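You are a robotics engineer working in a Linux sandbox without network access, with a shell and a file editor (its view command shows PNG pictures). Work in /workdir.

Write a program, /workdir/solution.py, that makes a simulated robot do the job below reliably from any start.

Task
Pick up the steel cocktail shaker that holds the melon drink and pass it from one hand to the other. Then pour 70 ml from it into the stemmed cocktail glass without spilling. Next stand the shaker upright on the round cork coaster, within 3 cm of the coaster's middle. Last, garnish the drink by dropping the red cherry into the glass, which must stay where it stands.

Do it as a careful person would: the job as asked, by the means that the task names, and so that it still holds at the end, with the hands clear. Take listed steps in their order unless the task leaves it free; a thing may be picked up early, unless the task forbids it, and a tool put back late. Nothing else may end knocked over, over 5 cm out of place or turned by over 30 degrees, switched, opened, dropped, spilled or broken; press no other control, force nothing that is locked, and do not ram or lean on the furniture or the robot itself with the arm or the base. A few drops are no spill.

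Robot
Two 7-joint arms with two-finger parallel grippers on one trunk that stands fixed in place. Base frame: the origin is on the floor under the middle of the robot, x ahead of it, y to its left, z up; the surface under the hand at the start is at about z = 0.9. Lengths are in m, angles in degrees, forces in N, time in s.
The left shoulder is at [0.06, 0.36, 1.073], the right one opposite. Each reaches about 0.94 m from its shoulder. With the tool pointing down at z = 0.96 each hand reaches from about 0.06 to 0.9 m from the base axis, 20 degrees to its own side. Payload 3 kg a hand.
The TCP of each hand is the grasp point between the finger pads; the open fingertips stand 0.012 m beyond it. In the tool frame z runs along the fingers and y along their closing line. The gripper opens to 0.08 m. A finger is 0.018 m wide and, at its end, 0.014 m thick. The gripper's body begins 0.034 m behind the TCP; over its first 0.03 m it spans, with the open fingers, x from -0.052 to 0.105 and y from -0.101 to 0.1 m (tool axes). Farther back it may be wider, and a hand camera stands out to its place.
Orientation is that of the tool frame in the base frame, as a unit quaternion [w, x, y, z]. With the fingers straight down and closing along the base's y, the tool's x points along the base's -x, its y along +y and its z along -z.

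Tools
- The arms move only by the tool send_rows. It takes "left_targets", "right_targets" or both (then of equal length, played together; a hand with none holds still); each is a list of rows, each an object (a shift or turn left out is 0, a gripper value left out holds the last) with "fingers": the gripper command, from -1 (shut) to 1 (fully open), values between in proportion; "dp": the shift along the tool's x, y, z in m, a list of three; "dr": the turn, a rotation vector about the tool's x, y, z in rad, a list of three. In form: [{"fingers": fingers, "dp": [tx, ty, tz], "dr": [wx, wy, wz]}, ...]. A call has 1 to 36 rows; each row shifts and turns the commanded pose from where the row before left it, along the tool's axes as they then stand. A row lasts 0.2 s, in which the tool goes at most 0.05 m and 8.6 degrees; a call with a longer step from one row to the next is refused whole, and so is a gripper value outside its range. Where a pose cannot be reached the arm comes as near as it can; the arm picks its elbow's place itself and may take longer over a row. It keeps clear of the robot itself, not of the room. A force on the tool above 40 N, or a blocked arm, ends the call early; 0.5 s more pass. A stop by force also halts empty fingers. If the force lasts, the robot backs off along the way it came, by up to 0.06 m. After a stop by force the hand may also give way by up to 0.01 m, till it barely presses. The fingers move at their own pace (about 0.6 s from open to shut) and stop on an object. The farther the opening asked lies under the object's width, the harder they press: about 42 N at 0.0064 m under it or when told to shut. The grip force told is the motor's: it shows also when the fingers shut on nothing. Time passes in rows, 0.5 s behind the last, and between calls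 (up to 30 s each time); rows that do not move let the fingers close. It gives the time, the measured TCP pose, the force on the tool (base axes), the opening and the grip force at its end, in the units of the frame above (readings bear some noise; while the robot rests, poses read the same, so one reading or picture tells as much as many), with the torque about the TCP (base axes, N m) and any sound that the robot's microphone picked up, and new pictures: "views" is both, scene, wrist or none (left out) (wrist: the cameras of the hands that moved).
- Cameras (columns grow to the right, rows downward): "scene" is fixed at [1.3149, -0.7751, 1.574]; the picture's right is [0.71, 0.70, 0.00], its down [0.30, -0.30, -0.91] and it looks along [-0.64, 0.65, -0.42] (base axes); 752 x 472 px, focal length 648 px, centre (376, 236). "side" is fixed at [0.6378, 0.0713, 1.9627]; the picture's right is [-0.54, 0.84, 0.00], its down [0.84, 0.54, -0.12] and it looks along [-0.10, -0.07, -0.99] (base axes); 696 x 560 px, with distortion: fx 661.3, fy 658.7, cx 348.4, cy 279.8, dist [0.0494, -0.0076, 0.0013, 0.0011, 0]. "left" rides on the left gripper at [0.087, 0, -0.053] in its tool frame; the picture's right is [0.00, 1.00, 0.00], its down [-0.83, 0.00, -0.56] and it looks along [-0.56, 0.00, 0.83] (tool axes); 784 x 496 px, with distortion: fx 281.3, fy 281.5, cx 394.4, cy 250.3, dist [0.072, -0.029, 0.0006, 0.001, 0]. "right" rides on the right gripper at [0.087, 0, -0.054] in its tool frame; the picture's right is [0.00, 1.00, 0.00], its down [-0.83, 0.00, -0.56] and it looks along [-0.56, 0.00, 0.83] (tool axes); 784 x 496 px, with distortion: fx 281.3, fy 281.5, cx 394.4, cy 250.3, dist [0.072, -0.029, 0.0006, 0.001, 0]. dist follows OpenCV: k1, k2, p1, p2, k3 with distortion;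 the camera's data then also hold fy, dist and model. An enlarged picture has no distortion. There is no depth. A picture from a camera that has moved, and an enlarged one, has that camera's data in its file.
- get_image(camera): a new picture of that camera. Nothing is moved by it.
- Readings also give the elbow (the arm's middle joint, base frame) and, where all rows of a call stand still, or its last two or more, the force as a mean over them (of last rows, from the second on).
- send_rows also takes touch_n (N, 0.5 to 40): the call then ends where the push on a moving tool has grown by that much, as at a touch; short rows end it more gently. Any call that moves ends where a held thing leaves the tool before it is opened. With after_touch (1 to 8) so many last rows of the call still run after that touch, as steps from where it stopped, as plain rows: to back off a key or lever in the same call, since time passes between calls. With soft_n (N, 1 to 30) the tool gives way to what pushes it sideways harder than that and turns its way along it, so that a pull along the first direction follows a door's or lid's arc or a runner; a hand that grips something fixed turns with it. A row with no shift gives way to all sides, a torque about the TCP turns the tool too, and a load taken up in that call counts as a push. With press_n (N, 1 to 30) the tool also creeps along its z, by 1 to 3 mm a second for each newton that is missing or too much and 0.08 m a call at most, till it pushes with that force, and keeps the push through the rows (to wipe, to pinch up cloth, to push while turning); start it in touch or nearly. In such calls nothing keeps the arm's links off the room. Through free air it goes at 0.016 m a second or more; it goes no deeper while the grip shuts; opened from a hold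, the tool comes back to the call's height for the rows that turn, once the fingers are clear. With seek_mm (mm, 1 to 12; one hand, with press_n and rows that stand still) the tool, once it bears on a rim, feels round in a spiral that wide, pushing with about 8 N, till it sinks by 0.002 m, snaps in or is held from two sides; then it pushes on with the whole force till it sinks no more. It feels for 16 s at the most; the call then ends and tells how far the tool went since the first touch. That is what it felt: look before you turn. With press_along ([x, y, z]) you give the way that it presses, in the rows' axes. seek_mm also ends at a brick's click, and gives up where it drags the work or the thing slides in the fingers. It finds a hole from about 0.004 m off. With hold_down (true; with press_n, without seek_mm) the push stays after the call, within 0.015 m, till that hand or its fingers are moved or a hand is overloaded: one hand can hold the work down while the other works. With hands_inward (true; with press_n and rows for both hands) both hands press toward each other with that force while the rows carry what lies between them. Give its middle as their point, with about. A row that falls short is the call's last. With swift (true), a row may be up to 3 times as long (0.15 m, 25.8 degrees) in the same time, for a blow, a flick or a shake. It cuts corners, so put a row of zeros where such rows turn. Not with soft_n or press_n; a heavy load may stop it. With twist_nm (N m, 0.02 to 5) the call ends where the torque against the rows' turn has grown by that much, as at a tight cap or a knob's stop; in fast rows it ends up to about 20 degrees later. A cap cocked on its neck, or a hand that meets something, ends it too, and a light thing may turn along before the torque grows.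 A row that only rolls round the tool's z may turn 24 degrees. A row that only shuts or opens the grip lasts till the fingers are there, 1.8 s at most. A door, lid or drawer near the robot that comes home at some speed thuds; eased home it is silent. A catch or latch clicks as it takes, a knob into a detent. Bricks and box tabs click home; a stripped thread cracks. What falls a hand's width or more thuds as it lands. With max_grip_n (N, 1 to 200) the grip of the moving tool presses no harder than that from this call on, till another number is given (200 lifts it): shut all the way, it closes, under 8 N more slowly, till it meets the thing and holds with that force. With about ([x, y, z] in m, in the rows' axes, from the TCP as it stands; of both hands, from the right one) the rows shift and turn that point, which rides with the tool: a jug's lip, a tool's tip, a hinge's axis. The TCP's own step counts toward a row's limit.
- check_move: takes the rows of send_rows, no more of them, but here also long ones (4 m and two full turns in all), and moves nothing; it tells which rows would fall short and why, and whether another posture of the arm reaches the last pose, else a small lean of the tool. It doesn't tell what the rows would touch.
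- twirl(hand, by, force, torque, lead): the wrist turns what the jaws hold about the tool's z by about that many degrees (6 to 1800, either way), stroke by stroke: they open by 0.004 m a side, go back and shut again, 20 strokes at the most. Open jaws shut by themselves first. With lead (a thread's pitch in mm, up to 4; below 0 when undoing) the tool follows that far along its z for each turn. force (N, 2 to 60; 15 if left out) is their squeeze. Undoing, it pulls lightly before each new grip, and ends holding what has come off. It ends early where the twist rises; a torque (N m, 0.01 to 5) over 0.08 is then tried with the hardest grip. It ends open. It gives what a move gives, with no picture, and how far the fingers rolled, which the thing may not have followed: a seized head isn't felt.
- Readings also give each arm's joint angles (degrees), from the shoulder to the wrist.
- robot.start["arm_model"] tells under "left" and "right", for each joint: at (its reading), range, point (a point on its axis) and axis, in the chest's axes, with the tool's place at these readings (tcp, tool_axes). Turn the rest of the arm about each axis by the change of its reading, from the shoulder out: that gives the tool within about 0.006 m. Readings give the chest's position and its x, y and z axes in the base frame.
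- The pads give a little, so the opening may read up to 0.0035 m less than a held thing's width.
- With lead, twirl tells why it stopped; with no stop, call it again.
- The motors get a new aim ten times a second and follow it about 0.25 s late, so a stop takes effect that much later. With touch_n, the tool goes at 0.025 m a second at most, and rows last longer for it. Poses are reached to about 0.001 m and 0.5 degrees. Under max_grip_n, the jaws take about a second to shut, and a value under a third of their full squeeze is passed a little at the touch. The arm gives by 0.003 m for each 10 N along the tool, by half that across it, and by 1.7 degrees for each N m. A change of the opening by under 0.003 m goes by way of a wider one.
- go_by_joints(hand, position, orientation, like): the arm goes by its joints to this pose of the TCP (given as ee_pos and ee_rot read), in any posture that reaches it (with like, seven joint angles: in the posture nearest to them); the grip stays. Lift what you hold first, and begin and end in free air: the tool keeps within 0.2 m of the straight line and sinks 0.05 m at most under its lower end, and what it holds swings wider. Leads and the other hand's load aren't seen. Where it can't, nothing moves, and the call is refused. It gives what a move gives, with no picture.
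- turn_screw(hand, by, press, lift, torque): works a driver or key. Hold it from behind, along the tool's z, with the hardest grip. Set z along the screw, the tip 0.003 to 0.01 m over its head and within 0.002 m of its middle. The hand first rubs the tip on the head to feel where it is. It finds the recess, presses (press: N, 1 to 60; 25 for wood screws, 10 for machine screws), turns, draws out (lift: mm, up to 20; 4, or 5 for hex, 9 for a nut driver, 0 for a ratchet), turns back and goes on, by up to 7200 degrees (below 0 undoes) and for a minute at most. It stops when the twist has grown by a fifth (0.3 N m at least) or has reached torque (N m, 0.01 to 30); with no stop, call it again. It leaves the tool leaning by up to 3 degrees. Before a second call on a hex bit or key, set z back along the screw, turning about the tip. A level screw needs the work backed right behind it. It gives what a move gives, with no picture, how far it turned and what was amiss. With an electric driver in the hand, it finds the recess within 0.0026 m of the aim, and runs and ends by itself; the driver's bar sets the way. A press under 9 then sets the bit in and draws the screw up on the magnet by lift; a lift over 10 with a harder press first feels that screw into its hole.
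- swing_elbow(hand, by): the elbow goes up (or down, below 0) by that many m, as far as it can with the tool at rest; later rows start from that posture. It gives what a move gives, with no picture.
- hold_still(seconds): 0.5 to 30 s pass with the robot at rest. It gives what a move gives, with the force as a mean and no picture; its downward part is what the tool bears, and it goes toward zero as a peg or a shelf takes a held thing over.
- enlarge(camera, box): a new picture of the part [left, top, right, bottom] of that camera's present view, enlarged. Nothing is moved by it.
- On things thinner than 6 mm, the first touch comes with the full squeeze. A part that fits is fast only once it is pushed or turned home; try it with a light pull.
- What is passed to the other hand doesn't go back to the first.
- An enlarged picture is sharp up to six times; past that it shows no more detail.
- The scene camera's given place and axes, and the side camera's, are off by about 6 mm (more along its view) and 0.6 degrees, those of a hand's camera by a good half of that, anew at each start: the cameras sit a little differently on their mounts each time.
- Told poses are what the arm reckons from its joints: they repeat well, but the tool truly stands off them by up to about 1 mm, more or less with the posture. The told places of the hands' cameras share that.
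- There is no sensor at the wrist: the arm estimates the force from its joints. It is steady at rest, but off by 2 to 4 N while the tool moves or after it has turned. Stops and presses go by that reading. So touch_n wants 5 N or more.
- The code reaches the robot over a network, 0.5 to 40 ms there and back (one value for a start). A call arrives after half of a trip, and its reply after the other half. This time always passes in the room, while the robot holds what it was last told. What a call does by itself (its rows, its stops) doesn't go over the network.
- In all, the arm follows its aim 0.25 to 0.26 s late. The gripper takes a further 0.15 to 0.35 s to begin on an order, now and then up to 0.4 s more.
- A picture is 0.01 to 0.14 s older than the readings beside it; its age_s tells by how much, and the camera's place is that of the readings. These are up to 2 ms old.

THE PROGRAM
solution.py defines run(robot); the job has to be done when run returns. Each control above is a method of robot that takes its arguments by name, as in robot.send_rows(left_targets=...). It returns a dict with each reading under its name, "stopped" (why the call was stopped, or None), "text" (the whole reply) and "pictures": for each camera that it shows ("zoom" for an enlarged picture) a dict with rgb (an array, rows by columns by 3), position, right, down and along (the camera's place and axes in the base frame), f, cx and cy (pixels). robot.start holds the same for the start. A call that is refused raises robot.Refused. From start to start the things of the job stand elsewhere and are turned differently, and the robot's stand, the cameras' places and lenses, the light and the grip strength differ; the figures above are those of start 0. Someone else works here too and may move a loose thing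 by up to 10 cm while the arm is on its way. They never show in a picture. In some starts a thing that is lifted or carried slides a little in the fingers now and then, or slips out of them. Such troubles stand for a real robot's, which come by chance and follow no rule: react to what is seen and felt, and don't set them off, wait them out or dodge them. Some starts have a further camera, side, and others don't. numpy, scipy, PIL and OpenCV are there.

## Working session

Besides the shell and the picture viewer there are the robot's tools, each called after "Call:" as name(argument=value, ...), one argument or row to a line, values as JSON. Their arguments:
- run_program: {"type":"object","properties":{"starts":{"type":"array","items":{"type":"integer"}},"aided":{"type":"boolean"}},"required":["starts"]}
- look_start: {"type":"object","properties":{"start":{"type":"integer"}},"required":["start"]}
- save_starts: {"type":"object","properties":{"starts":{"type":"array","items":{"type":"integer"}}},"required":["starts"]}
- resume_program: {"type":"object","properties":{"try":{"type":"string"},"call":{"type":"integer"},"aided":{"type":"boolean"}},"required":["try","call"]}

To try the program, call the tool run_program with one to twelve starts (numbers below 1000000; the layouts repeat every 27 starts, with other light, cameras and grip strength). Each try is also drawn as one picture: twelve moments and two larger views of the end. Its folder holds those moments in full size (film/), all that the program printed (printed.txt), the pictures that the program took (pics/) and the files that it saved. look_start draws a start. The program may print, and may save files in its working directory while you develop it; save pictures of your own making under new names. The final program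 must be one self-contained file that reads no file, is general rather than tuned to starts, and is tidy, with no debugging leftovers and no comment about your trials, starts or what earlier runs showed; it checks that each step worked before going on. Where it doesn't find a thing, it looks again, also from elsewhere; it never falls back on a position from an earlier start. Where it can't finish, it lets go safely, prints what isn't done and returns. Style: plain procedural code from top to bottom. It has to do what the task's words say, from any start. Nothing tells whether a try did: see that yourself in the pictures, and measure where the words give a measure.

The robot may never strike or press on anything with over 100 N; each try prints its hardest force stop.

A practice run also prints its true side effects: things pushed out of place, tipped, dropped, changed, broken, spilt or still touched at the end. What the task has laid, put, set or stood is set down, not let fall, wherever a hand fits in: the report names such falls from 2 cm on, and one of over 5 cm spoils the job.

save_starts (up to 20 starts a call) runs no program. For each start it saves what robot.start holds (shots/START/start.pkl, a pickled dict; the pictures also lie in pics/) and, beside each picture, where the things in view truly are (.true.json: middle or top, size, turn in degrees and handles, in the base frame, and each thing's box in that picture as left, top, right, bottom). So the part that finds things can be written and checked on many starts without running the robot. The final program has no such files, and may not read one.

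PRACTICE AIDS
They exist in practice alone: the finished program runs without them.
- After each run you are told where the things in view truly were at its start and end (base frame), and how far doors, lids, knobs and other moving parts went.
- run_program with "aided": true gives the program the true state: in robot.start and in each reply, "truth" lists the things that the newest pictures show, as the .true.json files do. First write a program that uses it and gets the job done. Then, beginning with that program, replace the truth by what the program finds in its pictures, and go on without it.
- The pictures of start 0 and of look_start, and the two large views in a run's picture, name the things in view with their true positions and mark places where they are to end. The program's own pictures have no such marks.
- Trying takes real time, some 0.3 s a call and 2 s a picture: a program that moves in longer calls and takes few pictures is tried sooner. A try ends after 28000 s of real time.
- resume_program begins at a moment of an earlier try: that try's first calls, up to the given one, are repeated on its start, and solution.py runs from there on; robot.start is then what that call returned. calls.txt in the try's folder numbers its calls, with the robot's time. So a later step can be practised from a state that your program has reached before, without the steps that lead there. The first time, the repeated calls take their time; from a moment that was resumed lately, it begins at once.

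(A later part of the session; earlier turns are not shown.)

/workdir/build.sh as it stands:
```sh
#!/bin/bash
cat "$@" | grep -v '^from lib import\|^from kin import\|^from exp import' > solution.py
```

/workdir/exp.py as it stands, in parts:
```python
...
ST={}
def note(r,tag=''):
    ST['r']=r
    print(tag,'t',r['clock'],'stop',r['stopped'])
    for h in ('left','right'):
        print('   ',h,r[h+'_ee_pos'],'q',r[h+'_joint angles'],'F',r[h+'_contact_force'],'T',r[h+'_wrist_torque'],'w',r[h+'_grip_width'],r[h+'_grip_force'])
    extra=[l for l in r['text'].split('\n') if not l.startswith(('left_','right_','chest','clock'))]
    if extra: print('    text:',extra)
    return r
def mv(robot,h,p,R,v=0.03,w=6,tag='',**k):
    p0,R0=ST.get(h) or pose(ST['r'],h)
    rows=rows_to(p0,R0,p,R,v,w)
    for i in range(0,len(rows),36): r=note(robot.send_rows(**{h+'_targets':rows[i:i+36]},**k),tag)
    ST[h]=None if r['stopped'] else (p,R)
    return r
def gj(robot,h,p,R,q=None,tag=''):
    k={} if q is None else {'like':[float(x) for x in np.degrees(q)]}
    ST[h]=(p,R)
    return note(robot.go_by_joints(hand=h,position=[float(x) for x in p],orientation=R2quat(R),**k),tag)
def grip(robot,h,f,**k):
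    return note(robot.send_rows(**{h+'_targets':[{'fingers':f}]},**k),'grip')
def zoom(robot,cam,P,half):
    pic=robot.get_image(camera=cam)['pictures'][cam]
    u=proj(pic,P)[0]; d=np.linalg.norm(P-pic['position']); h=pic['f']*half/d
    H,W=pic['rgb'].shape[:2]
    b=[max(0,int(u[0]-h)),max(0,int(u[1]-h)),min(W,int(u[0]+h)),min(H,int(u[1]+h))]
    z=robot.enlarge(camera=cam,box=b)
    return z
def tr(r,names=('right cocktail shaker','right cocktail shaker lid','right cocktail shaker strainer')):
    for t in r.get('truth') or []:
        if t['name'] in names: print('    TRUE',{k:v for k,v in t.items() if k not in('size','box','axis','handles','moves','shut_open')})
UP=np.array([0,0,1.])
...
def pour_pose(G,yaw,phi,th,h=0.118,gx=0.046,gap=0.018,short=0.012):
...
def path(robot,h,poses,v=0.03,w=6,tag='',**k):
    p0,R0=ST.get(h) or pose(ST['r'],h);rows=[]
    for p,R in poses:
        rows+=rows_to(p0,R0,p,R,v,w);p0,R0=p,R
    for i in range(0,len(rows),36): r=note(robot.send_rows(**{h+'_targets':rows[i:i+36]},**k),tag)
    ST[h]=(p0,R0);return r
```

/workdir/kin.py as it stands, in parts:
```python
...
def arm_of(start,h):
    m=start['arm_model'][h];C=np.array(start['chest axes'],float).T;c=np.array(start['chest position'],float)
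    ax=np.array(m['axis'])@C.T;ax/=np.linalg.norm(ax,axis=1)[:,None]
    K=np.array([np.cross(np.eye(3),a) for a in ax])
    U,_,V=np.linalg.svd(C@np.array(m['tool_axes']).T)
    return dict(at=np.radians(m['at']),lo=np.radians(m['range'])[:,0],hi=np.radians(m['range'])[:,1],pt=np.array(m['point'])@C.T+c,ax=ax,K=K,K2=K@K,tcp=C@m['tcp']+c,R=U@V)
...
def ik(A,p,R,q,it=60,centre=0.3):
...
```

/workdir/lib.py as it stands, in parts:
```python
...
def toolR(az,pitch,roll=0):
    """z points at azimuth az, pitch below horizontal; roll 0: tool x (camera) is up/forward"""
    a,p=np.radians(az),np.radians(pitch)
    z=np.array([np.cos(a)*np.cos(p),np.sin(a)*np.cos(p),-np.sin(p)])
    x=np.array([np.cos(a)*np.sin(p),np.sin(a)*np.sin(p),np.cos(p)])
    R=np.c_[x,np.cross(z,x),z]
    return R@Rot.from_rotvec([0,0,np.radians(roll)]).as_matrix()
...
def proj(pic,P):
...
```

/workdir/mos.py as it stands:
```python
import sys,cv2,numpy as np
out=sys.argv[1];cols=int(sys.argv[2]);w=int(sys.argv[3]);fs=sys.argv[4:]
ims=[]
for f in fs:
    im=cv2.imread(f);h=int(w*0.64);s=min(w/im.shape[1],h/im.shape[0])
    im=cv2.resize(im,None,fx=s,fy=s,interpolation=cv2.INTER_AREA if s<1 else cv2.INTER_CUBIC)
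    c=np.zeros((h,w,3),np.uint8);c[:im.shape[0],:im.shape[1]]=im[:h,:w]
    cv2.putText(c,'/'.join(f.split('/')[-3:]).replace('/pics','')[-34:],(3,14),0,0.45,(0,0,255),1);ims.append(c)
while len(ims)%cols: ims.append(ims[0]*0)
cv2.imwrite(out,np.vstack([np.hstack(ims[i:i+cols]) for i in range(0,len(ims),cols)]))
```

```bash
cd /workdir; cat > body.py <<'E'
def run(robot):
    r=note(robot.start)
    T={t['name']:t for t in r['truth']}
    S=np.array(T['right cocktail shaker']['centre'])-[0.016,0,0.079];G=np.array(T['cocktail glass']['centre'])
    AL,AR=arm_of(r,'left'),arm_of(r,'right')
    def campose(c,az,pitch):
        R=toolR(az,pitch,180);return c-R@np.array([0.087,0,-0.053]),R
    p,R=campose(S+[-0.03,0,0.32],0,100)
    mv(robot,'left',p,R);zoom(robot,'left',S+UP*0.12,0.06)
    R=toolR(-30,3);p=S+[0,0,0.085]-R[:,2]*0.002
    q,e=ik(AL,p-R[:,2]*0.1+UP*0.2,R,np.radians([-40,40,40,110,110,50,40]));print(np.degrees(q),e)
    gj(robot,'left',p-R[:,2]*0.1+UP*0.2,R,q)
    mv(robot,'left',p-R[:,2]*0.07,R)
    mv(robot,'left',p,R,v=0.012,tag='at')
    grip(robot,'left',-1)
    tr(mv(robot,'left',p+UP*0.02,R,v=0.01,views='wrist',tag='lift'))
    mv(robot,'left',p+UP*0.16,R)
    S2=np.array([0.5,0.0,1.06]);R=toolR(-105,3);p=S2+[0,0,0.085]-R[:,2]*0.002
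    tr(mv(robot,'left',p,R,views='wrist',tag='hand'))
    RR=toolR(105,0);pr=S2+[0,0,0.118]-RR[:,2]*0.046
    q,e=ik(AR,pr-RR[:,2]*0.08,RR,np.radians([-42,24,22,98,54,94,56]));print(np.degrees(q),e)
    gj(robot,'right',pr-RR[:,2]*0.08,RR,q)
    grip(robot,'right',0.5,views='wrist')
    tr(mv(robot,'right',pr,RR,v=0.012,views='wrist'))
    grip(robot,'right',-1)
    grip(robot,'left',1)
    mv(robot,'left',p-R[:,2]*0.1,R,v=0.015)
    mv(robot,'left',p-R[:,2]*0.2+UP*0.1,R)
    az=-25;c=np.array([G[0]-0.25*np.cos(np.radians(az)),G[1]-0.25*np.sin(np.radians(az)),1.09])
    p,R=campose(c,az,55)
    q,e=ik(AL,p+UP*0.1,R,np.radians([10,0,0,110,0,70,0]));print(np.degrees(q),e)
    path(robot,'right',[pour_pose(G,255,-130,0)])
    gj(robot,'left',p+UP*0.1,R,q);mv(robot,'left',p,R)
    GB=np.array([G[0],G[1],1.03])
    tr(path(robot,'right',[pour_pose(G,255,-130,th) for th in range(5,51,5)],w=5,views='both'))
    tr(zoom(robot,'left',GB,0.08))
    for th in range(54,75,4):
        tr(path(robot,'right',[pour_pose(G,255,-130,th)],w=1,tag=f'TH {th}'))
        robot.hold_still(seconds=1.5)
        z=zoom(robot,'left',GB,0.08);tr(z,('right cocktail shaker','cocktail glass','right cocktail shaker lid','right cocktail shaker strainer'))
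E
./build.sh lib.py kin.py exp.py body.py
```

```text
(no output)
```

Call:
run_program(
  starts=[0],
  aided=true,
)

```text
start 0: the program ran to its end; ended at 63 s after 47 calls; force stops 0; side effects: shaker right tipped; shaker right is still touched; picture: runs/005_start0/film.png
truly, at the start (base frame, m): right cocktail shaker middle [0.682, 0.238, 0.979], turned -90.0 degrees; cocktail glass middle [0.772, 0.073, 0.97], turned -81.0 degrees; coaster middle [0.638, -0.175, 0.903], turned 19.0 degrees; cocktail cherry middle [0.55, 0.15, 0.91], turned -37.0 degrees; right cocktail shaker strainer middle [0.697, 0.201, 1.105], turned to 102.0 degrees (shut 0.0, open 104.0); right cocktail shaker lid middle [0.703, 0.282, 1.099], turned to 102.1 degrees (shut 0.0, open 104.0)
truly, at the end (base frame, m): right cocktail shaker middle [0.823, -0.022, 1.089], turned -163.0 degrees; cocktail glass middle [0.772, 0.073, 0.97], turned -81.0 degrees; coaster middle [0.638, -0.175, 0.903], turned 19.0 degrees; cocktail cherry middle [0.55, 0.15, 0.91], turned -37.0 degrees; right cocktail shaker lid middle [0.767, 0.071, 1.135], turned to 50.9 degrees (shut 0.0, open 104.0); right cocktail shaker strainer middle [0.717, 0.055, 1.11], turned to 103.4 degrees (shut 0.0, open 104.0); fourth lane button middle [0.926, -0.004, 0.9], slid to -0.0 (shut 0.0, open 0.003); lime wedge middle [0.761, -0.3, 0.909], turned -90.0 degrees; third lane button middle [0.92, 0.289, 0.9], slid to -0.0 (shut 0.0, open 0.003); fifth lane button middle [0.959, -0.296, 0.9], slid to -0.0 (shut 0.0, open 0.003)
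truly, parts that move: right cocktail shaker strainer turns from 0 (shut) to 104 (open) degrees: 102 at the start, 102 to 104 on the way, 103.4 at the end; right cocktail shaker lid turns from 0 (shut) to 104 (open) degrees: 102.1 at the start, 50.9 to 102.1 on the way, 50.9 at the end; third lane button slides from 0 (shut) to 3 (open) mm: -0 at the start, -0 to -0 on the way, -0 at the end; fourth lane button slides from 0 (shut) to 3 (open) mm: -0 at the start, -0 to -0 on the way, -0 at the end; fifth lane button slides from 0 (shut) to 3 (open) mm: -0 at the start, -0 to -0 on the way, -0 at the end
.638, 0.1355, 1.0969] q [14.3, -1.0, 7.2, 129.2, 7.8, 17.0, -10.2] F [0.9, -0.1, -0.8] T [0.3, -0.07, -0.06] w 0.08 0.0
    right [0.7838, -0.0062, 1.1192] q [12.9, 28.9, 16.1, 88.8, 44.5, 20.0, 51.7] F [3.0, -0.5, -3.4] T [-0.2, 0.53, 0.5] w 0.0359 42.3
    text: ["right joints allow a turn about the tool's z of: [70.0, -320.0]"]
    TRUE {'name': 'right cocktail shaker', 'centre': [0.823, -0.022, 1.085], 'yaw': -167.0, 'tilt': 68, 'foot_top_z': [1.002, 1.169]}
    TRUE {'name': 'right cocktail shaker lid', 'centre': [0.769, 0.067, 1.139], 'pivot': [0.795, 0.033, 1.145], 'now': 51.2}
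    TRUE {'name': 'right cocktail shaker strainer', 'centre': [0.718, 0.053, 1.115], 'pivot': [0.751, 0.023, 1.099], 'now': 103.4}
    TRUE {'name': 'right cocktail shaker', 'centre': [0.823, -0.023, 1.085], 'yaw': -167.0, 'tilt': 68, 'foot_top_z': [1.001, 1.169]}
    TRUE {'name': 'cocktail glass', 'centre': [0.772, 0.073, 0.97], 'yaw': -81.0, 'tilt': 0, 'foot_top_z': [0.9, 1.04]}
    TRUE {'name': 'right cocktail shaker lid', 'centre': [0.769, 0.067, 1.139], 'pivot': [0.795, 0.033, 1.145], 'now': 51.1}
    TRUE {'name': 'right cocktail shaker strainer', 'centre': [0.719, 0.053, 1.115], 'pivot': [0.751, 0.023, 1.099], 'now': 103.4}
TH 74 t 61.2 stop None
    left [0.6379, 0.1357, 1.0969] q [14.3, -1.0, 7.2, 129.3, 7.9, 17.0, -10.2] F [2.1, -0.3, -1.3] T [0.32, 0.06, -0.15] w 0.08 0.1
    right [0.7824, -0.0043, 1.1206] q [15.2, 28.4, 13.9, 89.5, 40.9, 18.2, 53.0] F [3.5, 0.3, -2.7] T [-0.26, 0.28, 0.47] w 0.0359 42.2
    text: ["right joints allow a turn about the tool's z of: [70.0, -320.0]"]
    TRUE {'name': 'right cocktail shaker', 'centre': [0.823, -0.022, 1.089], 'yaw': -163.0, 'tilt': 72, 'foot_top_z': [1.009, 1.169]}
    TRUE {'name': 'right cocktail shaker lid', 'centre': [0.767, 0.07, 1.136], 'pivot': [0.793, 0.036, 1.144], 'now': 51.0}
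    TRUE {'name': 'right cocktail shaker strainer', 'centre': [0.717, 0.055, 1.111], 'pivot': [0.751, 0.024, 1.097], 'now': 103.4}
    TRUE {'name': 'right cocktail shaker', 'centre': [0.823, -0.022, 1.089], 'yaw': -163.0, 'tilt': 72, 'foot_top_z': [1.008, 1.169]}
    TRUE {'name': 'cocktail glass', 'centre': [0.772, 0.073, 0.97], 'yaw': -81.0, 'tilt': 0, 'foot_top_z': [0.9, 1.04]}
    TRUE {'name': 'right cocktail shaker lid', 'centre': [0.767, 0.071, 1.135], 'pivot': [0.793, 0.037, 1.144], 'now': 50.9}
    TRUE {'name': 'right cocktail shaker strainer', 'centre': [0.717, 0.055, 1.11], 'pivot': [0.751, 0.024, 1.097], 'now': 103.4}
```

```bash
cd /workdir; grep -n "TRUE\|^TH\|^lift\|^hand" runs/005_start0/printed.txt | grep -v "glass\|strainer" | sed "s/right cocktail shaker//; s/'name': //; s/'centre': //" | cut -c1-120 | head -40; cat runs/005_start0/calls.txt | tr '\n' ';'; python3 mos.py tmp/m.png 3 520 $(ls runs/005_start0/pics/*zoom*.png) $(ls runs/005_start0/pics/*scene*.png | tail -1)
```

```text
24:lift t 13.1 stop None
28:    TRUE {'', [0.684, 0.238, 0.999], 'yaw': -87.0, 'tilt': 0, 'foot_top_z': [0.919, 1.078]}
29:    TRUE {' lid', [0.682, 0.255, 1.116], 'pivot': [0.694, 0.27, 1.077], 'now': 53.6}
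35:hand t 17.9 stop None
39:    TRUE {'', [0.505, -0.017, 1.139], 'yaw': -162.0, 'tilt': 1, 'foot_top_z': [1.059, 1.219]}
40:    TRUE {' lid', [0.52, -0.012, 1.257], 'pivot': [0.538, -0.019, 1.218], 'now': 53.5}
54:    TRUE {'', [0.508, -0.013, 1.135], 'yaw': -157.0, 'tilt': 16, 'foot_top_z': [1.042, 1.228]}
55:    TRUE {' lid', [0.514, -0.037, 1.251], 'pivot': [0.537, -0.032, 1.214], 'now': 52.4}
89:    TRUE {'', [0.823, -0.021, 1.072], 'yaw': 178.0, 'tilt': 48, 'foot_top_z': [0.976, 1.168]}
90:    TRUE {' lid', [0.783, 0.048, 1.159], 'pivot': [0.809, 0.014, 1.149], 'now': 51.8}
92:    TRUE {'', [0.823, -0.021, 1.072], 'yaw': 178.0, 'tilt': 48, 'foot_top_z': [0.976, 1.168]}
93:    TRUE {' lid', [0.783, 0.048, 1.159], 'pivot': [0.809, 0.014, 1.149], 'now': 51.8}
95:TH 54 t 43.4 stop None
99:    TRUE {'', [0.823, -0.023, 1.073], 'yaw': -180.0, 'tilt': 52, 'foot_top_z': [0.979, 1.167]}
100:    TRUE {' lid', [0.78, 0.051, 1.154], 'pivot': [0.806, 0.017, 1.147], 'now': 51.8}
102:    TRUE {'', [0.823, -0.023, 1.073], 'yaw': -180.0, 'tilt': 52, 'foot_top_z': [0.979, 1.167]}
104:    TRUE {' lid', [0.78, 0.051, 1.154], 'pivot': [0.806, 0.017, 1.147], 'now': 51.7}
106:TH 58 t 47.0 stop None
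110:    TRUE {'', [0.824, -0.023, 1.075], 'yaw': -177.0, 'tilt': 56, 'foot_top_z': [0.983, 1.167]}
111:    TRUE {' lid', [0.777, 0.055, 1.15], 'pivot': [0.804, 0.021, 1.146], 'now': 51.6}
113:    TRUE {'', [0.823, -0.023, 1.075], 'yaw': -177.0, 'tilt': 56, 'foot_top_z': [0.983, 1.168]}
115:    TRUE {' lid', [0.777, 0.055, 1.15], 'pivot': [0.803, 0.021, 1.146], 'now': 51.5}
117:TH 62 t 50.5 stop None
121:    TRUE {'', [0.824, -0.024, 1.078], 'yaw': -174.0, 'tilt': 60, 'foot_top_z': [0.989, 1.168]}
122:    TRUE {' lid', [0.775, 0.059, 1.147], 'pivot': [0.801, 0.024, 1.146], 'now': 51.5}
124:    TRUE {'', [0.824, -0.024, 1.078], 'yaw': -174.0, 'tilt': 60, 'foot_top_z': [0.988, 1.168]}
126:    TRUE {' lid', [0.775, 0.059, 1.146], 'pivot': [0.801, 0.024, 1.145], 'now': 51.4}
128:TH 66 t 54.1 stop None
132:    TRUE {'', [0.824, -0.023, 1.082], 'yaw': -170.0, 'tilt': 64, 'foot_top_z': [0.995, 1.169]}
133:    TRUE {' lid', [0.772, 0.063, 1.143], 'pivot': [0.799, 0.029, 1.145], 'now': 51.3}
135:    TRUE {'', [0.824, -0.024, 1.081], 'yaw': -170.0, 'tilt': 64, 'foot_top_z': [0.994, 1.169]}
137:    TRUE {' lid', [0.772, 0.063, 1.143], 'pivot': [0.798, 0.028, 1.145], 'now': 51.2}
139:TH 70 t 57.6 stop None
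143:    TRUE {'', [0.823, -0.022, 1.085], 'yaw': -167.0, 'tilt': 68, 'foot_top_z': [1.002, 1.169]}
144:    TRUE {' lid', [0.769, 0.067, 1.139], 'pivot': [0.795, 0.033, 1.145], 'now': 51.2}
146:    TRUE {'', [0.823, -0.023, 1.085], 'yaw': -167.0, 'tilt': 68, 'foot_top_z': [1.001, 1.169]}
148:    TRUE {' lid', [0.769, 0.067, 1.139], 'pivot': [0.795, 0.033, 1.145], 'now': 51.1}
150:TH 74 t 61.2 stop None
154:    TRUE {'', [0.823, -0.022, 1.089], 'yaw': -163.0, 'tilt': 72, 'foot_top_z': [1.009, 1.169]}
155:    TRUE {' lid', [0.767, 0.07, 1.136], 'pivot': [0.793, 0.036, 1.144], 'now': 51.0}
1 2.8 s send_rows;2 2.8 s get_image;3 2.9 s enlarge;4 6.7 s go_by_joints;5 8.6 s send_rows;6 10.4 s send_rows;7 12.0 s send_rows;8 13.1 s send_rows;9 14.7 s send_rows;10 17.9 s send_rows;11 20.6 s go_by_joints;12 21.7 s send_rows;13 23.6 s send_rows;14 25.3 s send_rows;15 26.4 s send_rows;16 28.3 s send_rows;17 29.9 s send_rows;18 33.2 s send_rows;19 36.5 s go_by_joints;20 37.8 s send_rows;21 41.9 s send_rows;22 42.0 s get_image;23 42.0 s enlarge;24 43.4 s send_rows;25 45.4 s hold_still;26 45.4 s get_image;27 45.5 s enlarge;28 47.0 s send_rows;29 49.1 s hold_still;30 49.1 s get_image;31 49.1 s enlarge;32 50.5 s send_rows;33 52.5 s hold_still;34 52.5 s get_image;35 52.6 s enlarge;36 54.1 s send_rows;37 56.1 s hold_still;38 56.2 s get_image;39 56.2 s enlarge;40 57.6 s send_rows;41 59.6 s hold_still;42 59.6 s get_image;43 59.7 s enlarge;44 61.2 s send_rows;45 63.2 s hold_still;46 63.3 s get_image;47 63.3 s enlarge;
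```

View /workdir/tmp/m.png

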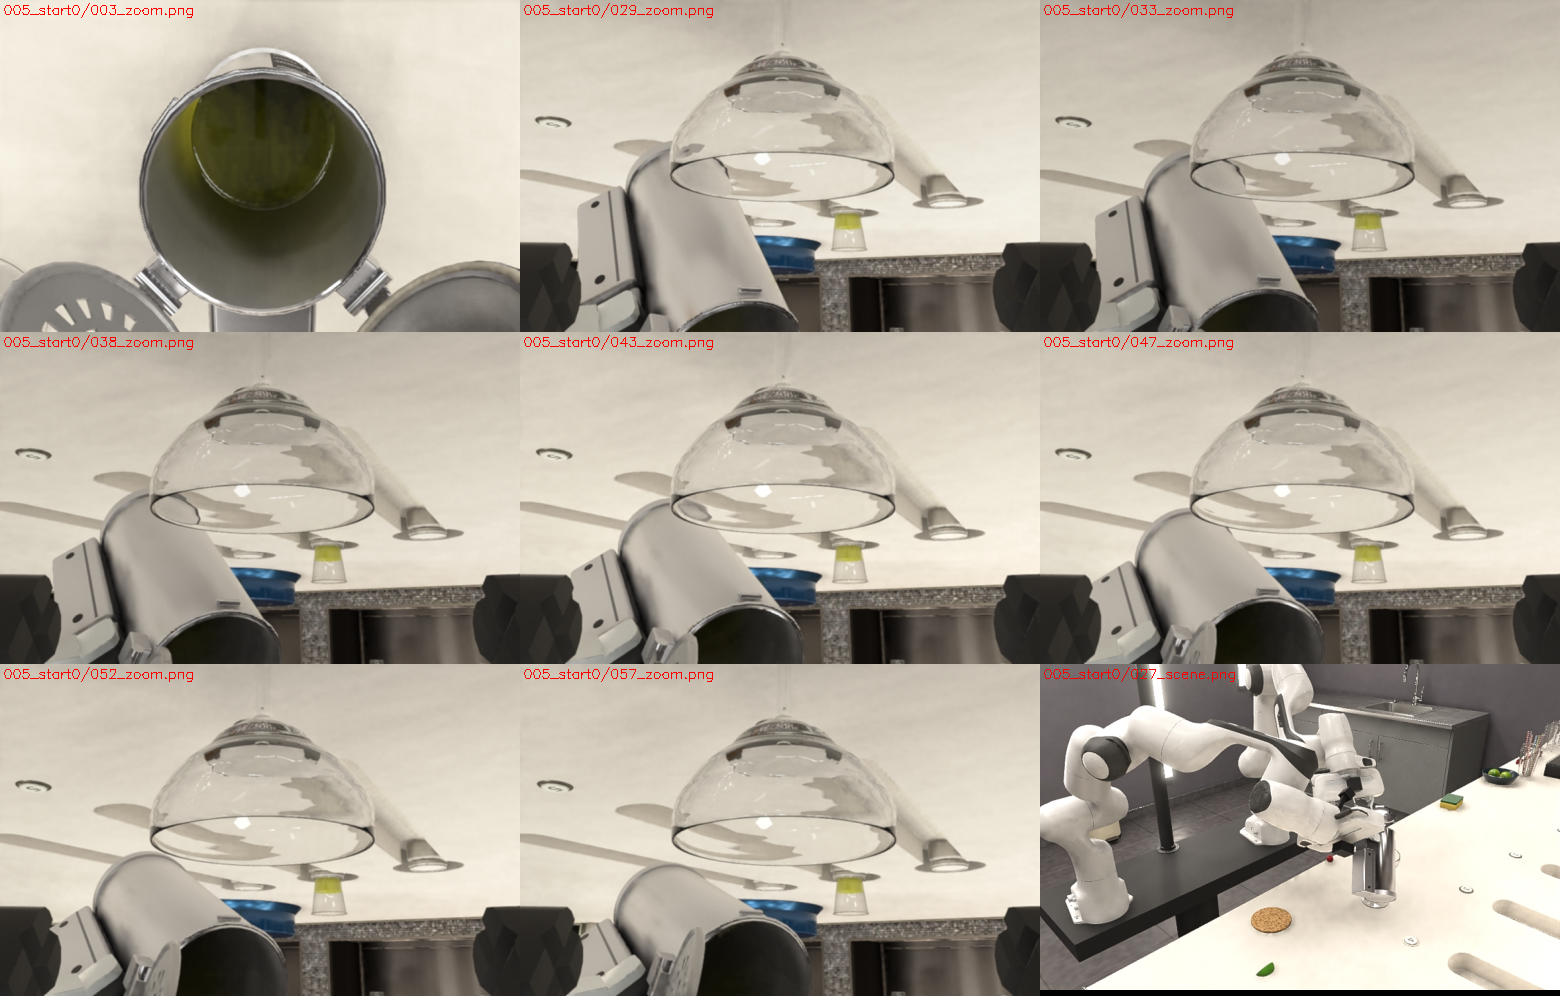

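```bash
cd /workdir; sed -n '4,16p;40,66p' runs/005_start0/printed.txt | cut -c1-170 | grep -v text; ls runs/005_start0/pics/*.png | head -14 | tr '\n' ' '; ls runs/005_start0/film; P=runs/005_start0/pics; python3 mos.py tmp/m.png 3 520 $(ls $P/*_left.png | head -4 | tail -3) $(ls $P/*_right.png | head -3 | tail -2) $(ls runs/005_start0/film/* | head -5 | tail -4)
```

```text
 t 2.8 stop None
    left [0.7125, 0.2386, 1.1624] q [7.2, 28.5, 4.0, 63.5, 0.0, 97.0, 10.9] F [-4.1, 5.2, 17.9] T [-0.3, -0.2, 0.07] w 0.08 0.7
    right [0.5259, -0.1273, 1.3457] q [20.8, -1.4, 5.6, 79.2, 0.1, 102.1, 26.5] F [-0.1, -0.3, -0.2] T [-0.08, 0.23, 0.1] w 0.08 0.1
[-20.6764 -27.2447  21.6113 147.0358 132.4753  44.8149  47.3097] 1.9659310628540794e-13
 t 6.7 stop None
    left [0.5781, 0.289, 1.1902] q [-18.8, -26.8, 20.0, 146.9, 132.8, 44.2, 46.3] F [-0.1, 0.0, -2.3] T [-0.77, 0.07, 0.13] w 0.08 0.1
    right [0.5264, -0.1271, 1.3453] q [20.8, -1.3, 5.6, 79.2, 0.1, 102.1, 26.5] F [0.2, -1.3, -0.9] T [-0.11, 0.18, -0.01] w 0.08 0.0
 t 8.6 stop None
    left [0.6039, 0.2742, 0.989] q [-20.5, 3.9, 21.1, 147.9, 146.5, 62.1, 13.8] F [-0.3, 0.8, -0.9] T [-0.84, 0.13, -0.01] w 0.08 0.1
    right [0.5262, -0.1273, 1.3455] q [20.8, -1.4, 5.6, 79.2, 0.1, 102.1, 26.5] F [0.9, -1.3, -0.1] T [0.06, 0.3, 0.28] w 0.08 0.0
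at t 10.4 stop None
    TRUE {'name': 'right cocktail shaker lid', 'centre': [0.52, -0.012, 1.257], 'pivot': [0.538, -0.019, 1.218], 'now': 53.5}
    TRUE {'name': 'right cocktail shaker strainer', 'centre': [0.473, -0.046, 1.264], 'pivot': [0.477, -0.039, 1.218], 'now': 103.4}
[-34.1201   3.359   37.3507 122.7074  81.4561  98.4608  54.2011] 8.264543857917536e-16
 t 20.6 stop None
    left [0.5009, 0.002, 1.1461] q [-6.6, 3.1, 25.6, 125.5, 88.9, 84.1, 51.9] F [0.7, 0.7, -5.4] T [-0.42, 0.42, 0.12] w 0.0662 37.7
    right [0.5324, -0.1216, 1.1783] q [-26.3, 3.0, 29.3, 122.7, 81.7, 99.0, 54.1] F [1.6, -3.3, 1.0] T [-0.37, 0.26, 0.23] w 0.08 0.1
grip t 21.7 stop None
    left [0.5011, 0.0022, 1.146] q [-6.6, 3.1, 25.6, 125.5, 88.9, 84.1, 51.9] F [1.2, 1.0, -5.4] T [-0.4, 0.37, 0.09] w 0.0662 37.8
    right [0.5326, -0.1215, 1.1783] q [-26.3, 3.0, 29.3, 122.7, 81.7, 99.0, 54.1] F [1.3, -3.0, 0.6] T [-0.32, 0.2, 0.21] w 0.06 0.1
 t 23.6 stop None
    left [0.5022, 0.0037, 1.1464] q [-6.7, 3.1, 25.5, 125.5, 89.1, 84.4, 51.9] F [2.5, 2.9, -5.1] T [-0.57, 0.39, 0.09] w 0.0662 37.5
    right [0.5118, -0.0452, 1.1776] q [-20.8, 1.2, 33.5, 124.9, 87.9, 91.6, 54.0] F [1.6, -5.9, -1.1] T [-0.17, 0.23, 0.49] w 0.0602 0.9
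    TRUE {'name': 'right cocktail shaker', 'centre': [0.508, -0.013, 1.135], 'yaw': -157.0, 'tilt': 16, 'foot_top_z': [1.042, 1.228]}
    TRUE {'name': 'right cocktail shaker lid', 'centre': [0.514, -0.037, 1.251], 'pivot': [0.537, -0.032, 1.214], 'now': 52.4}
    TRUE {'name': 'right cocktail shaker strainer', 'centre': [0.472, -0.076, 1.245], 'pivot': [0.478, -0.056, 1.203], 'now': 104.0}
grip t 25.3 stop None
    left [0.5004, 0.0024, 1.1444] q [-6.6, 3.5, 25.5, 125.3, 88.4, 84.7, 52.5] F [-0.3, 2.6, -8.5] T [-0.34, 0.68, -0.39] w 0.067 41.0
    right [0.5125, -0.0454, 1.1787] q [-20.8, 1.4, 33.4, 124.6, 87.9, 91.8, 53.5] F [4.2, -5.4, 3.9] T [-0.23, -0.27, 0.52] w 0.0367 42.6
grip t 26.4 stop None
    left [0.501, 0.0016, 1.1458] q [-6.6, 3.2, 25.6, 125.4, 88.8, 84.2, 51.9] F [0.9, 0.9, -0.3] T [-0.57, 0.23, 0.08] w 0.08 0.0
    right [0.5118, -0.0446, 1.1767] q [-20.7, 1.0, 33.5, 125.1, 88.2, 91.2, 54.2] F [2.1, -3.4, 0.7] T [-0.45, 0.31, 0.42] w 0.0361 42.3
 t 28.3 stop None
    left [0.5267, 0.0983, 1.1506] q [-12.7, 3.4, 19.0, 124.2, 81.2, 94.4, 52.2] F [-0.7, 1.8, 0.1] T [-0.62, 0.28, 0.26] w 0.08 0.1
runs/005_start0/pics/000_left.png runs/005_start0/pics/000_right.png runs/005_start0/pics/000_scene.png runs/005_start0/pics/000_side.png runs/005_start0/pics/002_left.png runs/005_start0/pics/003_zoom.png runs/005_start0/pics/010_left.png runs/005_start0/pics/012_left.png runs/005_start0/pics/015_right.png runs/005_start0/pics/016_right.png runs/005_start0/pics/027_right.png runs/005_start0/pics/027_scene.png runs/005_start0/pics/028_left.png runs/005_start0/pics/029_zoom.png 00_0s.png
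01_7s.png
02_12s.png
03_18s.png
04_24s.png
05_30s.png
06_42s.png
07_47s.png
08_53s.png
09_58s.png
10_63s.png
11_63s.png
```

View /workdir/tmp/m.png

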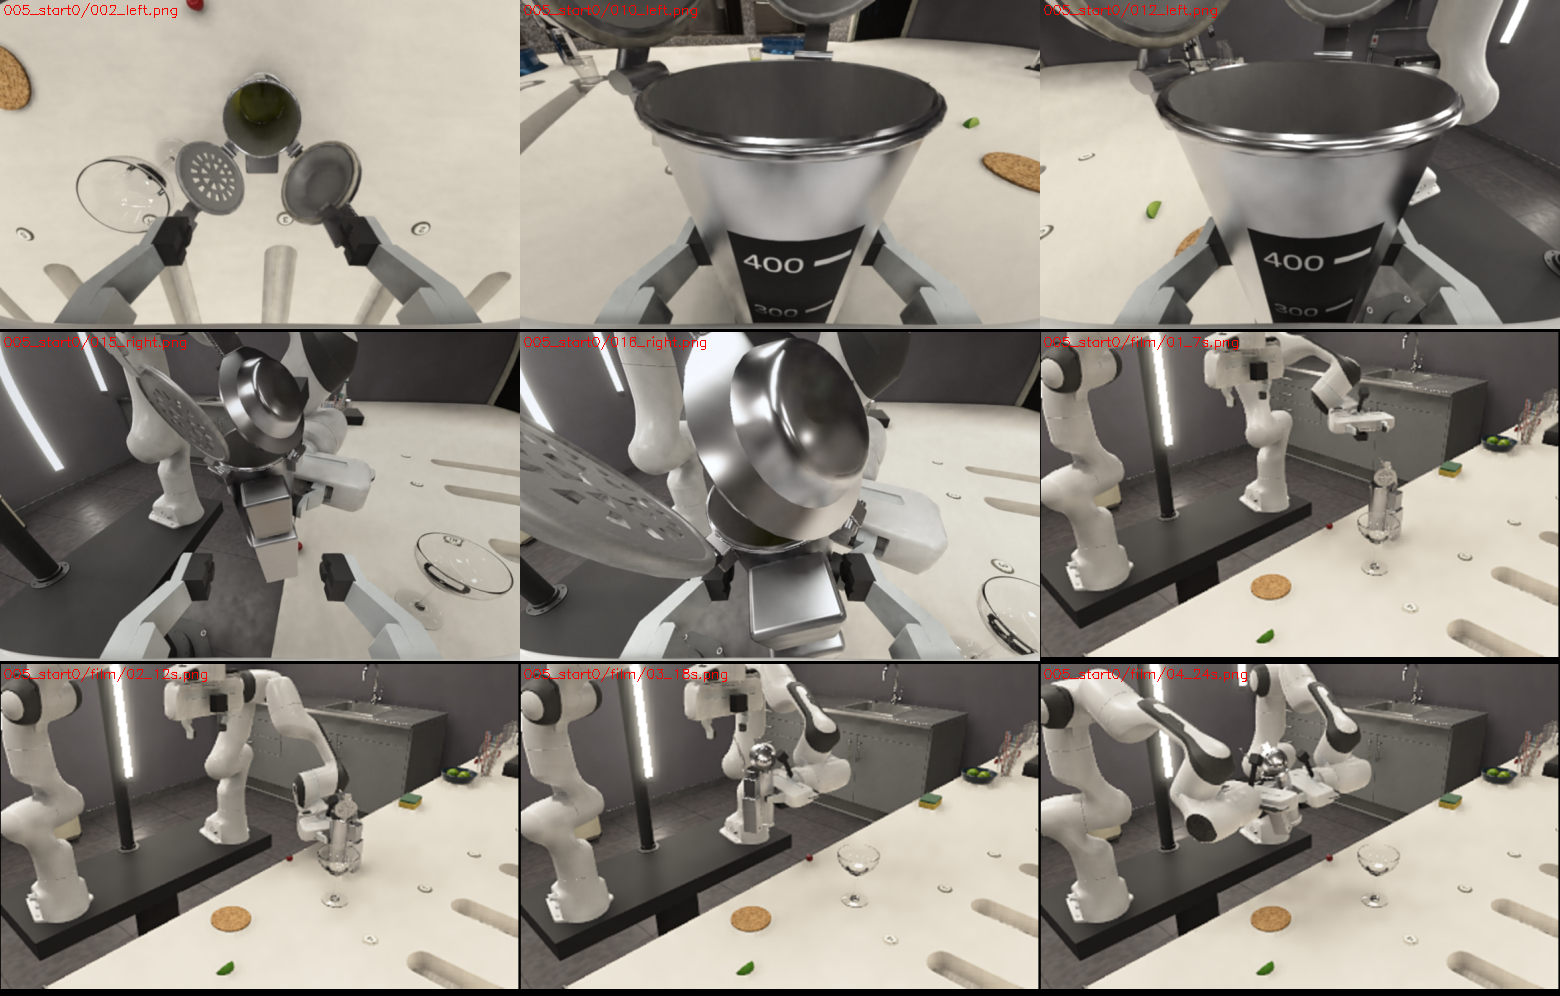

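```bash
cd /workdir; cat > body.py <<'E'
def run(robot):
    r=note(robot.hold_still(seconds=0.5))
    G=np.array([0.772,0.073,0.97]);GB=np.array([G[0],G[1],1.03])
    ST['right']=pour_pose(G,255,-130,74)
    for th in (76,77,78,79,80,81,82,83):
        path(robot,'right',[pour_pose(G,255,-130,th)],w=1,tag=f'TH {th}')
        z=robot.enlarge(camera='left',box=[290,70,500,280]);print('   t',z.get('clock'),z['text'])
        r=robot.hold_still(seconds=3);print('   ',r['right_contact_force'],r['right_wrist_torque'],[l for l in r['text'].split('\n') if not l.startswith(('left_','right_','chest','clock'))])
        z=robot.enlarge(camera='left',box=[290,70,500,280]);tr(z,('right cocktail shaker',))
    print(z['truth'])
E
./build.sh lib.py kin.py exp.py body.py; cat runs/005_start0/pics/057_zoom.json
```

```text
{"position": [0.5452, 0.1782, 1.0905], "right": [0.4237, 0.9058, -0.0025], "down": [0.3233, -0.1486, 0.9346], "along": [0.8462, -0.3967, -0.3558], "f": 814.1, "cx": 391.9, "cy": 150.8, "age_s": 0.115}
```

Call:
resume_program(
  try="runs/005_start0",
  call=47,
  aided=true,
)

```text
start 0: the program ran to its end; ended at 100 s after 33 calls; force stops 0; side effects: shaker right tipped; shaker right is still touched; picture: runs/006_start0/film.png
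truly, at the start (base frame, m): right cocktail shaker middle [0.682, 0.238, 0.979], turned -90.0 degrees; cocktail glass middle [0.772, 0.073, 0.97], turned -81.0 degrees; coaster middle [0.638, -0.175, 0.903], turned 19.0 degrees; cocktail cherry middle [0.55, 0.15, 0.91], turned -37.0 degrees; right cocktail shaker strainer middle [0.697, 0.201, 1.105], turned to 102.0 degrees (shut 0.0, open 104.0); right cocktail shaker lid middle [0.703, 0.282, 1.099], turned to 102.1 degrees (shut 0.0, open 104.0)
truly, at the end (base frame, m): right cocktail shaker middle [0.821, -0.018, 1.097], turned -153.0 degrees; cocktail glass middle [0.772, 0.073, 0.97], turned -81.0 degrees; coaster middle [0.638, -0.175, 0.903], turned 19.0 degrees; cocktail cherry middle [0.55, 0.15, 0.91], turned -37.0 degrees; right cocktail shaker lid middle [0.761, 0.078, 1.125], turned to 49.3 degrees (shut 0.0, open 104.0); right cocktail shaker strainer middle [0.714, 0.06, 1.099], turned to 103.4 degrees (shut 0.0, open 104.0); fourth lane button middle [0.926, -0.004, 0.9], slid to -0.0 (shut 0.0, open 0.003); lime wedge middle [0.761, -0.3, 0.909], turned -90.0 degrees; third lane button middle [0.92, 0.289, 0.9], slid to -0.0 (shut 0.0, open 0.003); fifth lane button middle [0.959, -0.296, 0.9], slid to -0.0 (shut 0.0, open 0.003)
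truly, parts that move: right cocktail shaker strainer turns from 0 (shut) to 104 (open) degrees: 102 at the start, 102 to 104 on the way, 103.4 at the end; right cocktail shaker lid turns from 0 (shut) to 104 (open) degrees: 102.1 at the start, 49.3 to 102.1 on the way, 49.3 at the end; third lane button slides from 0 (shut) to 3 (open) mm: -0 at the start, -0 to -0 on the way, -0 at the end; fourth lane button slides from 0 (shut) to 3 (open) mm: -0 at the start, -0 to -0 on the way, -0 at the end; fifth lane button slides from 0 (shut) to 3 (open) mm: -0 at the start, -0 to -0 on the way, -0 at the end
] []
    TRUE {'name': 'right cocktail shaker', 'centre': [0.821, -0.019, 1.096], 'yaw': -154.0, 'tilt': 80, 'foot_top_z': [1.025, 1.168]}
TH 83 t 96.7 stop None
    left [0.6378, 0.1354, 1.0968] q [14.3, -1.0, 7.2, 129.3, 7.9, 17.0, -10.2] F [1.0, 0.4, -1.4] T [0.25, -0.13, -0.15] w 0.08 0.0
    right [0.7769, 0.0029, 1.1222] q [21.6, 27.4, 7.7, 91.6, 32.1, 14.0, 57.1] F [2.5, -0.3, -4.0] T [-0.18, 0.49, 0.54] w 0.0359 42.0
    text: ["right joints allow a turn about the tool's z of: [70.0, -330.0]"]
   t None 2.44 times; it has an f, cx and cy of its own
    [2.2, -0.2, -3.7] [-0.21, 0.52, 0.48] []
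    TRUE {'name': 'right cocktail shaker', 'centre': [0.821, -0.018, 1.097], 'yaw': -153.0, 'tilt': 81, 'foot_top_z': [1.026, 1.167]}
[{'name': 'right cocktail shaker', 'centre': [0.821, -0.018, 1.097], 'size': [0.068, 0.1, 0.158], 'yaw': -153.0, 'tilt': 81, 'foot_top_z': [1.026, 1.167]}, {'name': 'cocktail glass', 'centre': [0.772, 0.073, 0.97], 'size': [0.103, 0.1, 0.14], 'yaw': -81.0, 'tilt': 0, 'foot_top_z': [0.9, 1.04], 'handles': [[0.772, 0.073, 0.952]]}, {'name': 'coaster', 'centre': [0.638, -0.175, 0.903], 'size': [0.1, 0.1, 0.006], 'yaw': 19.0, 'tilt': 0, 'foot_top_z': [0.9, 0.906]}, {'name': 'cocktail cherry', 'centre': [0.55, 0.15, 0.91], 'size': [0.022, 0.022, 0.02], 'yaw': -37.0, 'tilt': 6, 'foot_top_z': [0.898, 0.921]}, {'name': 'right cocktail shaker lid', 'centre': [0.761, 0.078, 1.125], 'handles': [[0.74, 0.106, 1.097]], 'moves': 'turns', 'axis': [0.79, 0.61, 0.0], 'pivot': [0.786, 0.046, 1.141], 'now': 49.3, 'shut_open': [0.0, 104.0]}, {'name': 'right cocktail shaker strainer', 'centre': [0.714, 0.06, 1.099], 'handles': [[0.68, 0.081, 1.102]], 'moves': 'turns', 'axis': [-0.04, -0.24, 0.97], 'pivot': [0.748, 0.027, 1.092], 'now': 103.4, 'shut_open': [0.0, 104.0]}, {'name': 'fourth lane button', 'centre': [0.926, -0.004, 0.9], 'handles': [[0.926, -0.004, 0.904]], 'moves': 'slides', 'axis': [0.0, 0.0, -1.0], 'now': -0.0, 'shut_open': [0.0, 0.003]}, {'name': 'lime wedge', 'centre': [0.761, -0.3, 0.909], 'size': [0.048, 0.021, 0.018], 'yaw': -90.0, 'tilt': 0, 'foot_top_z': [0.9, 0.918]}, {'name': 'third lane button', 'centre': [0.92, 0.289, 0.9], 'handles': [[0.92, 0.289, 0.904]], 'moves': 'slides', 'axis': [0.0, 0.0, -1.0], 'now': -0.0, 'shut_open': [0.0, 0.003]}, {'name': 'fifth lane button', 'centre': [0.959, -0.296, 0.9], 'handles': [[0.959, -0.296, 0.904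]], 'moves': 'slides', 'axis': [0.0, 0.0, -1.0], 'now': -0.0, 'shut_open': [0.0, 0.003]}]
```

```bash
cd /workdir; grep -c . runs/006_start0/printed.txt; grep -i "sound\|hear" runs/006_start0/printed.txt | head; python3 - <<'E'
import cv2,glob,numpy as np
fs=sorted(glob.glob('runs/006_start0/pics/*zoom.png'));print(len(fs),fs[0],fs[-1])
ims=[cv2.resize(cv2.imread(f)[::-1,::-1][:, 150:634],(380,393),interpolation=cv2.INTER_AREA) for f in fs[-16:]]
for i,im in enumerate(ims): cv2.putText(im,f'{76+i//2}{"ab"[i%2]}',(5,380),0,0.7,(0,0,255),2)
cv2.imwrite('tmp/m.png',np.vstack([np.hstack(ims[i:i+4])[60:] for i in range(0,16,4)]))
E
```

```text
60
17 runs/006_start0/pics/059_zoom.png runs/006_start0/pics/097_zoom.png
```

View /workdir/tmp/m.png

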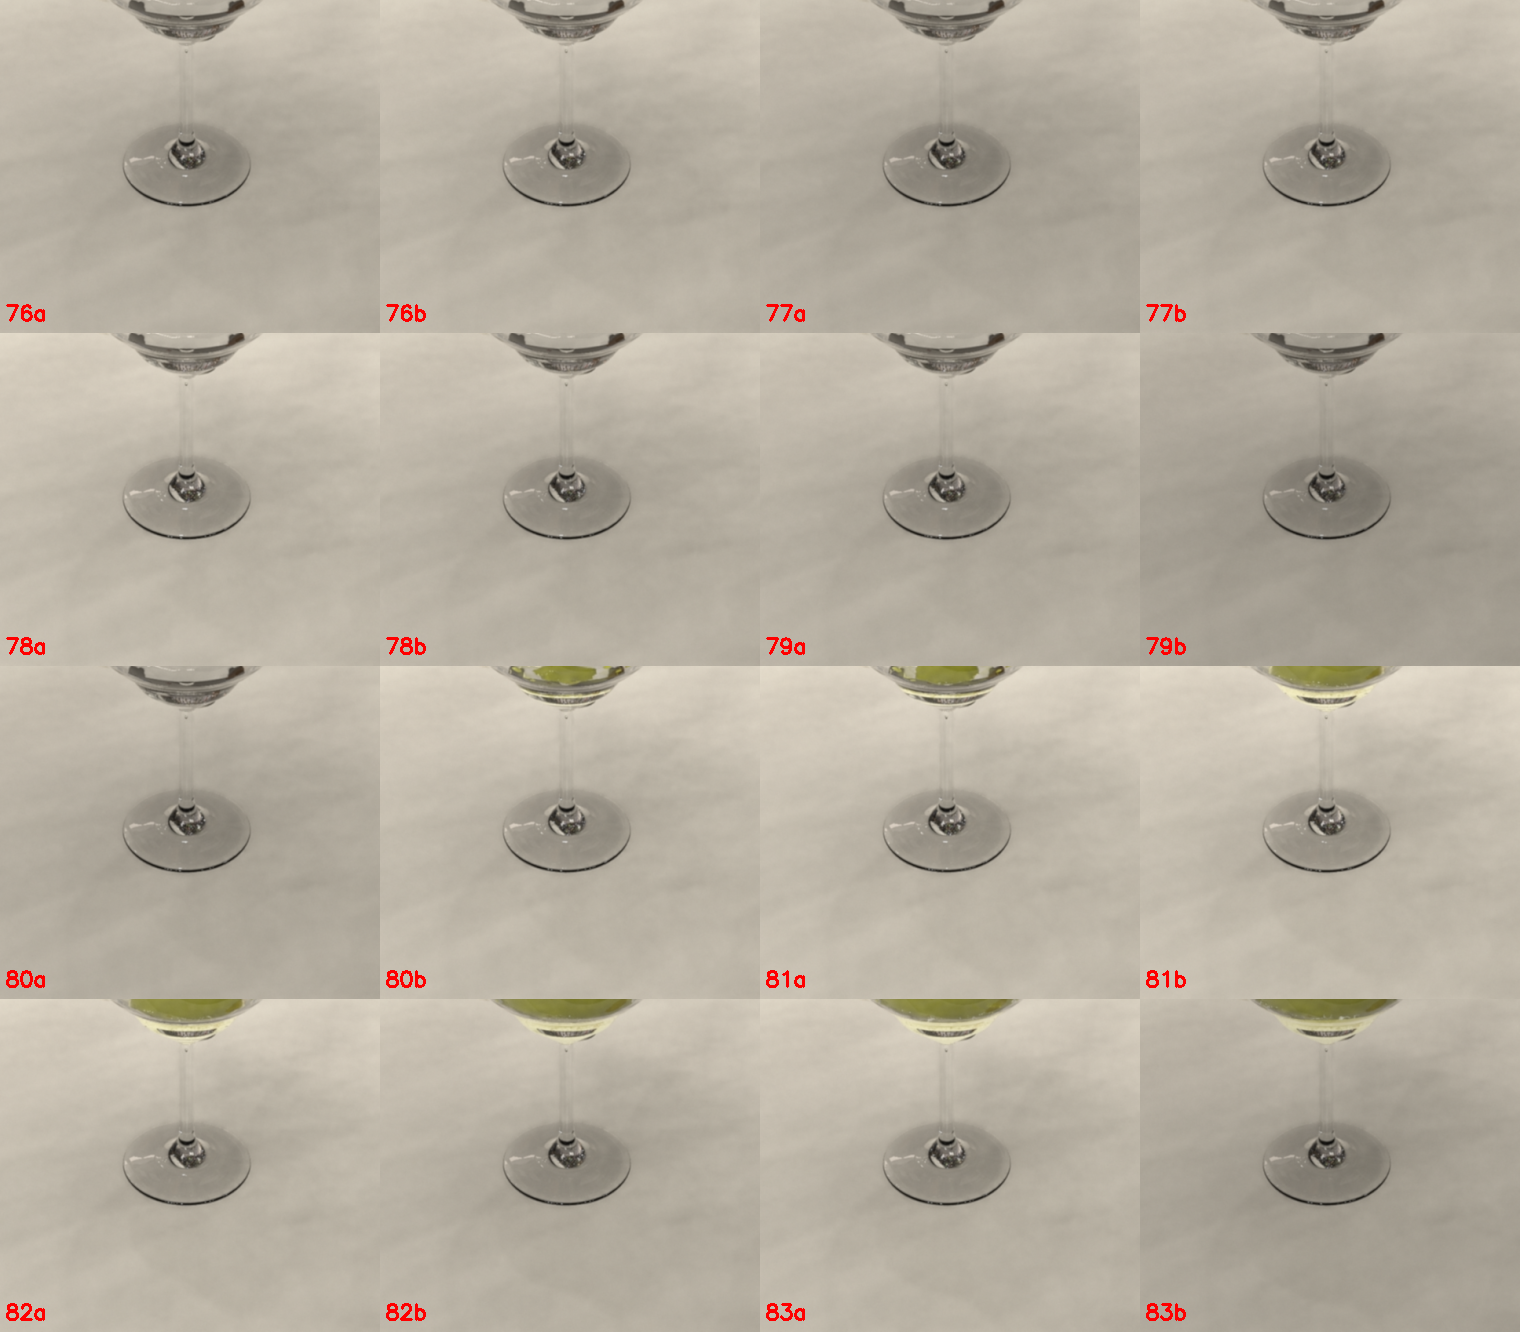

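```bash
cd /workdir; cat > body.py <<'E'
def run(robot):
    r=note(robot.hold_still(seconds=0.5))
    G=np.array([0.772,0.073,0.97]);GB=np.array([G[0],G[1],1.03])
    ST['right']=pour_pose(G,255,-130,74)
    pic=robot.get_image(camera='left')['pictures']['left']
    u=proj(pic,GB)[0];box=[int(u[0]-90),int(u[1]-57),int(u[0]+90),int(u[1]+57)];print(box)
    for th,waits in ((80,(4,)),(82,(1,2,4,8)),(83,(6,)),(84,(6,)),(85,(6,)),(86,(6,)),(87,(6,))):
        path(robot,'right',[pour_pose(G,255,-130,th)],w=1,tag=f'TH {th}')
        for w in waits:
            r=robot.hold_still(seconds=w)
            z=robot.enlarge(camera='left',box=box);print(r['clock']);tr(z,('right cocktail shaker',))
    path(robot,'right',[pour_pose(G,255,-130,th) for th in range(80,-1,-5)],w=5)
    z=robot.enlarge(camera='left',box=box)
    p,R=pour_pose(G,255,-130,0);mv(robot,'right',p+[-0.1,-0.2,-0.1],R)
    z=robot.enlarge(camera='left',box=box)
E
./build.sh lib.py kin.py exp.py body.py
```

```text
(no output)
```

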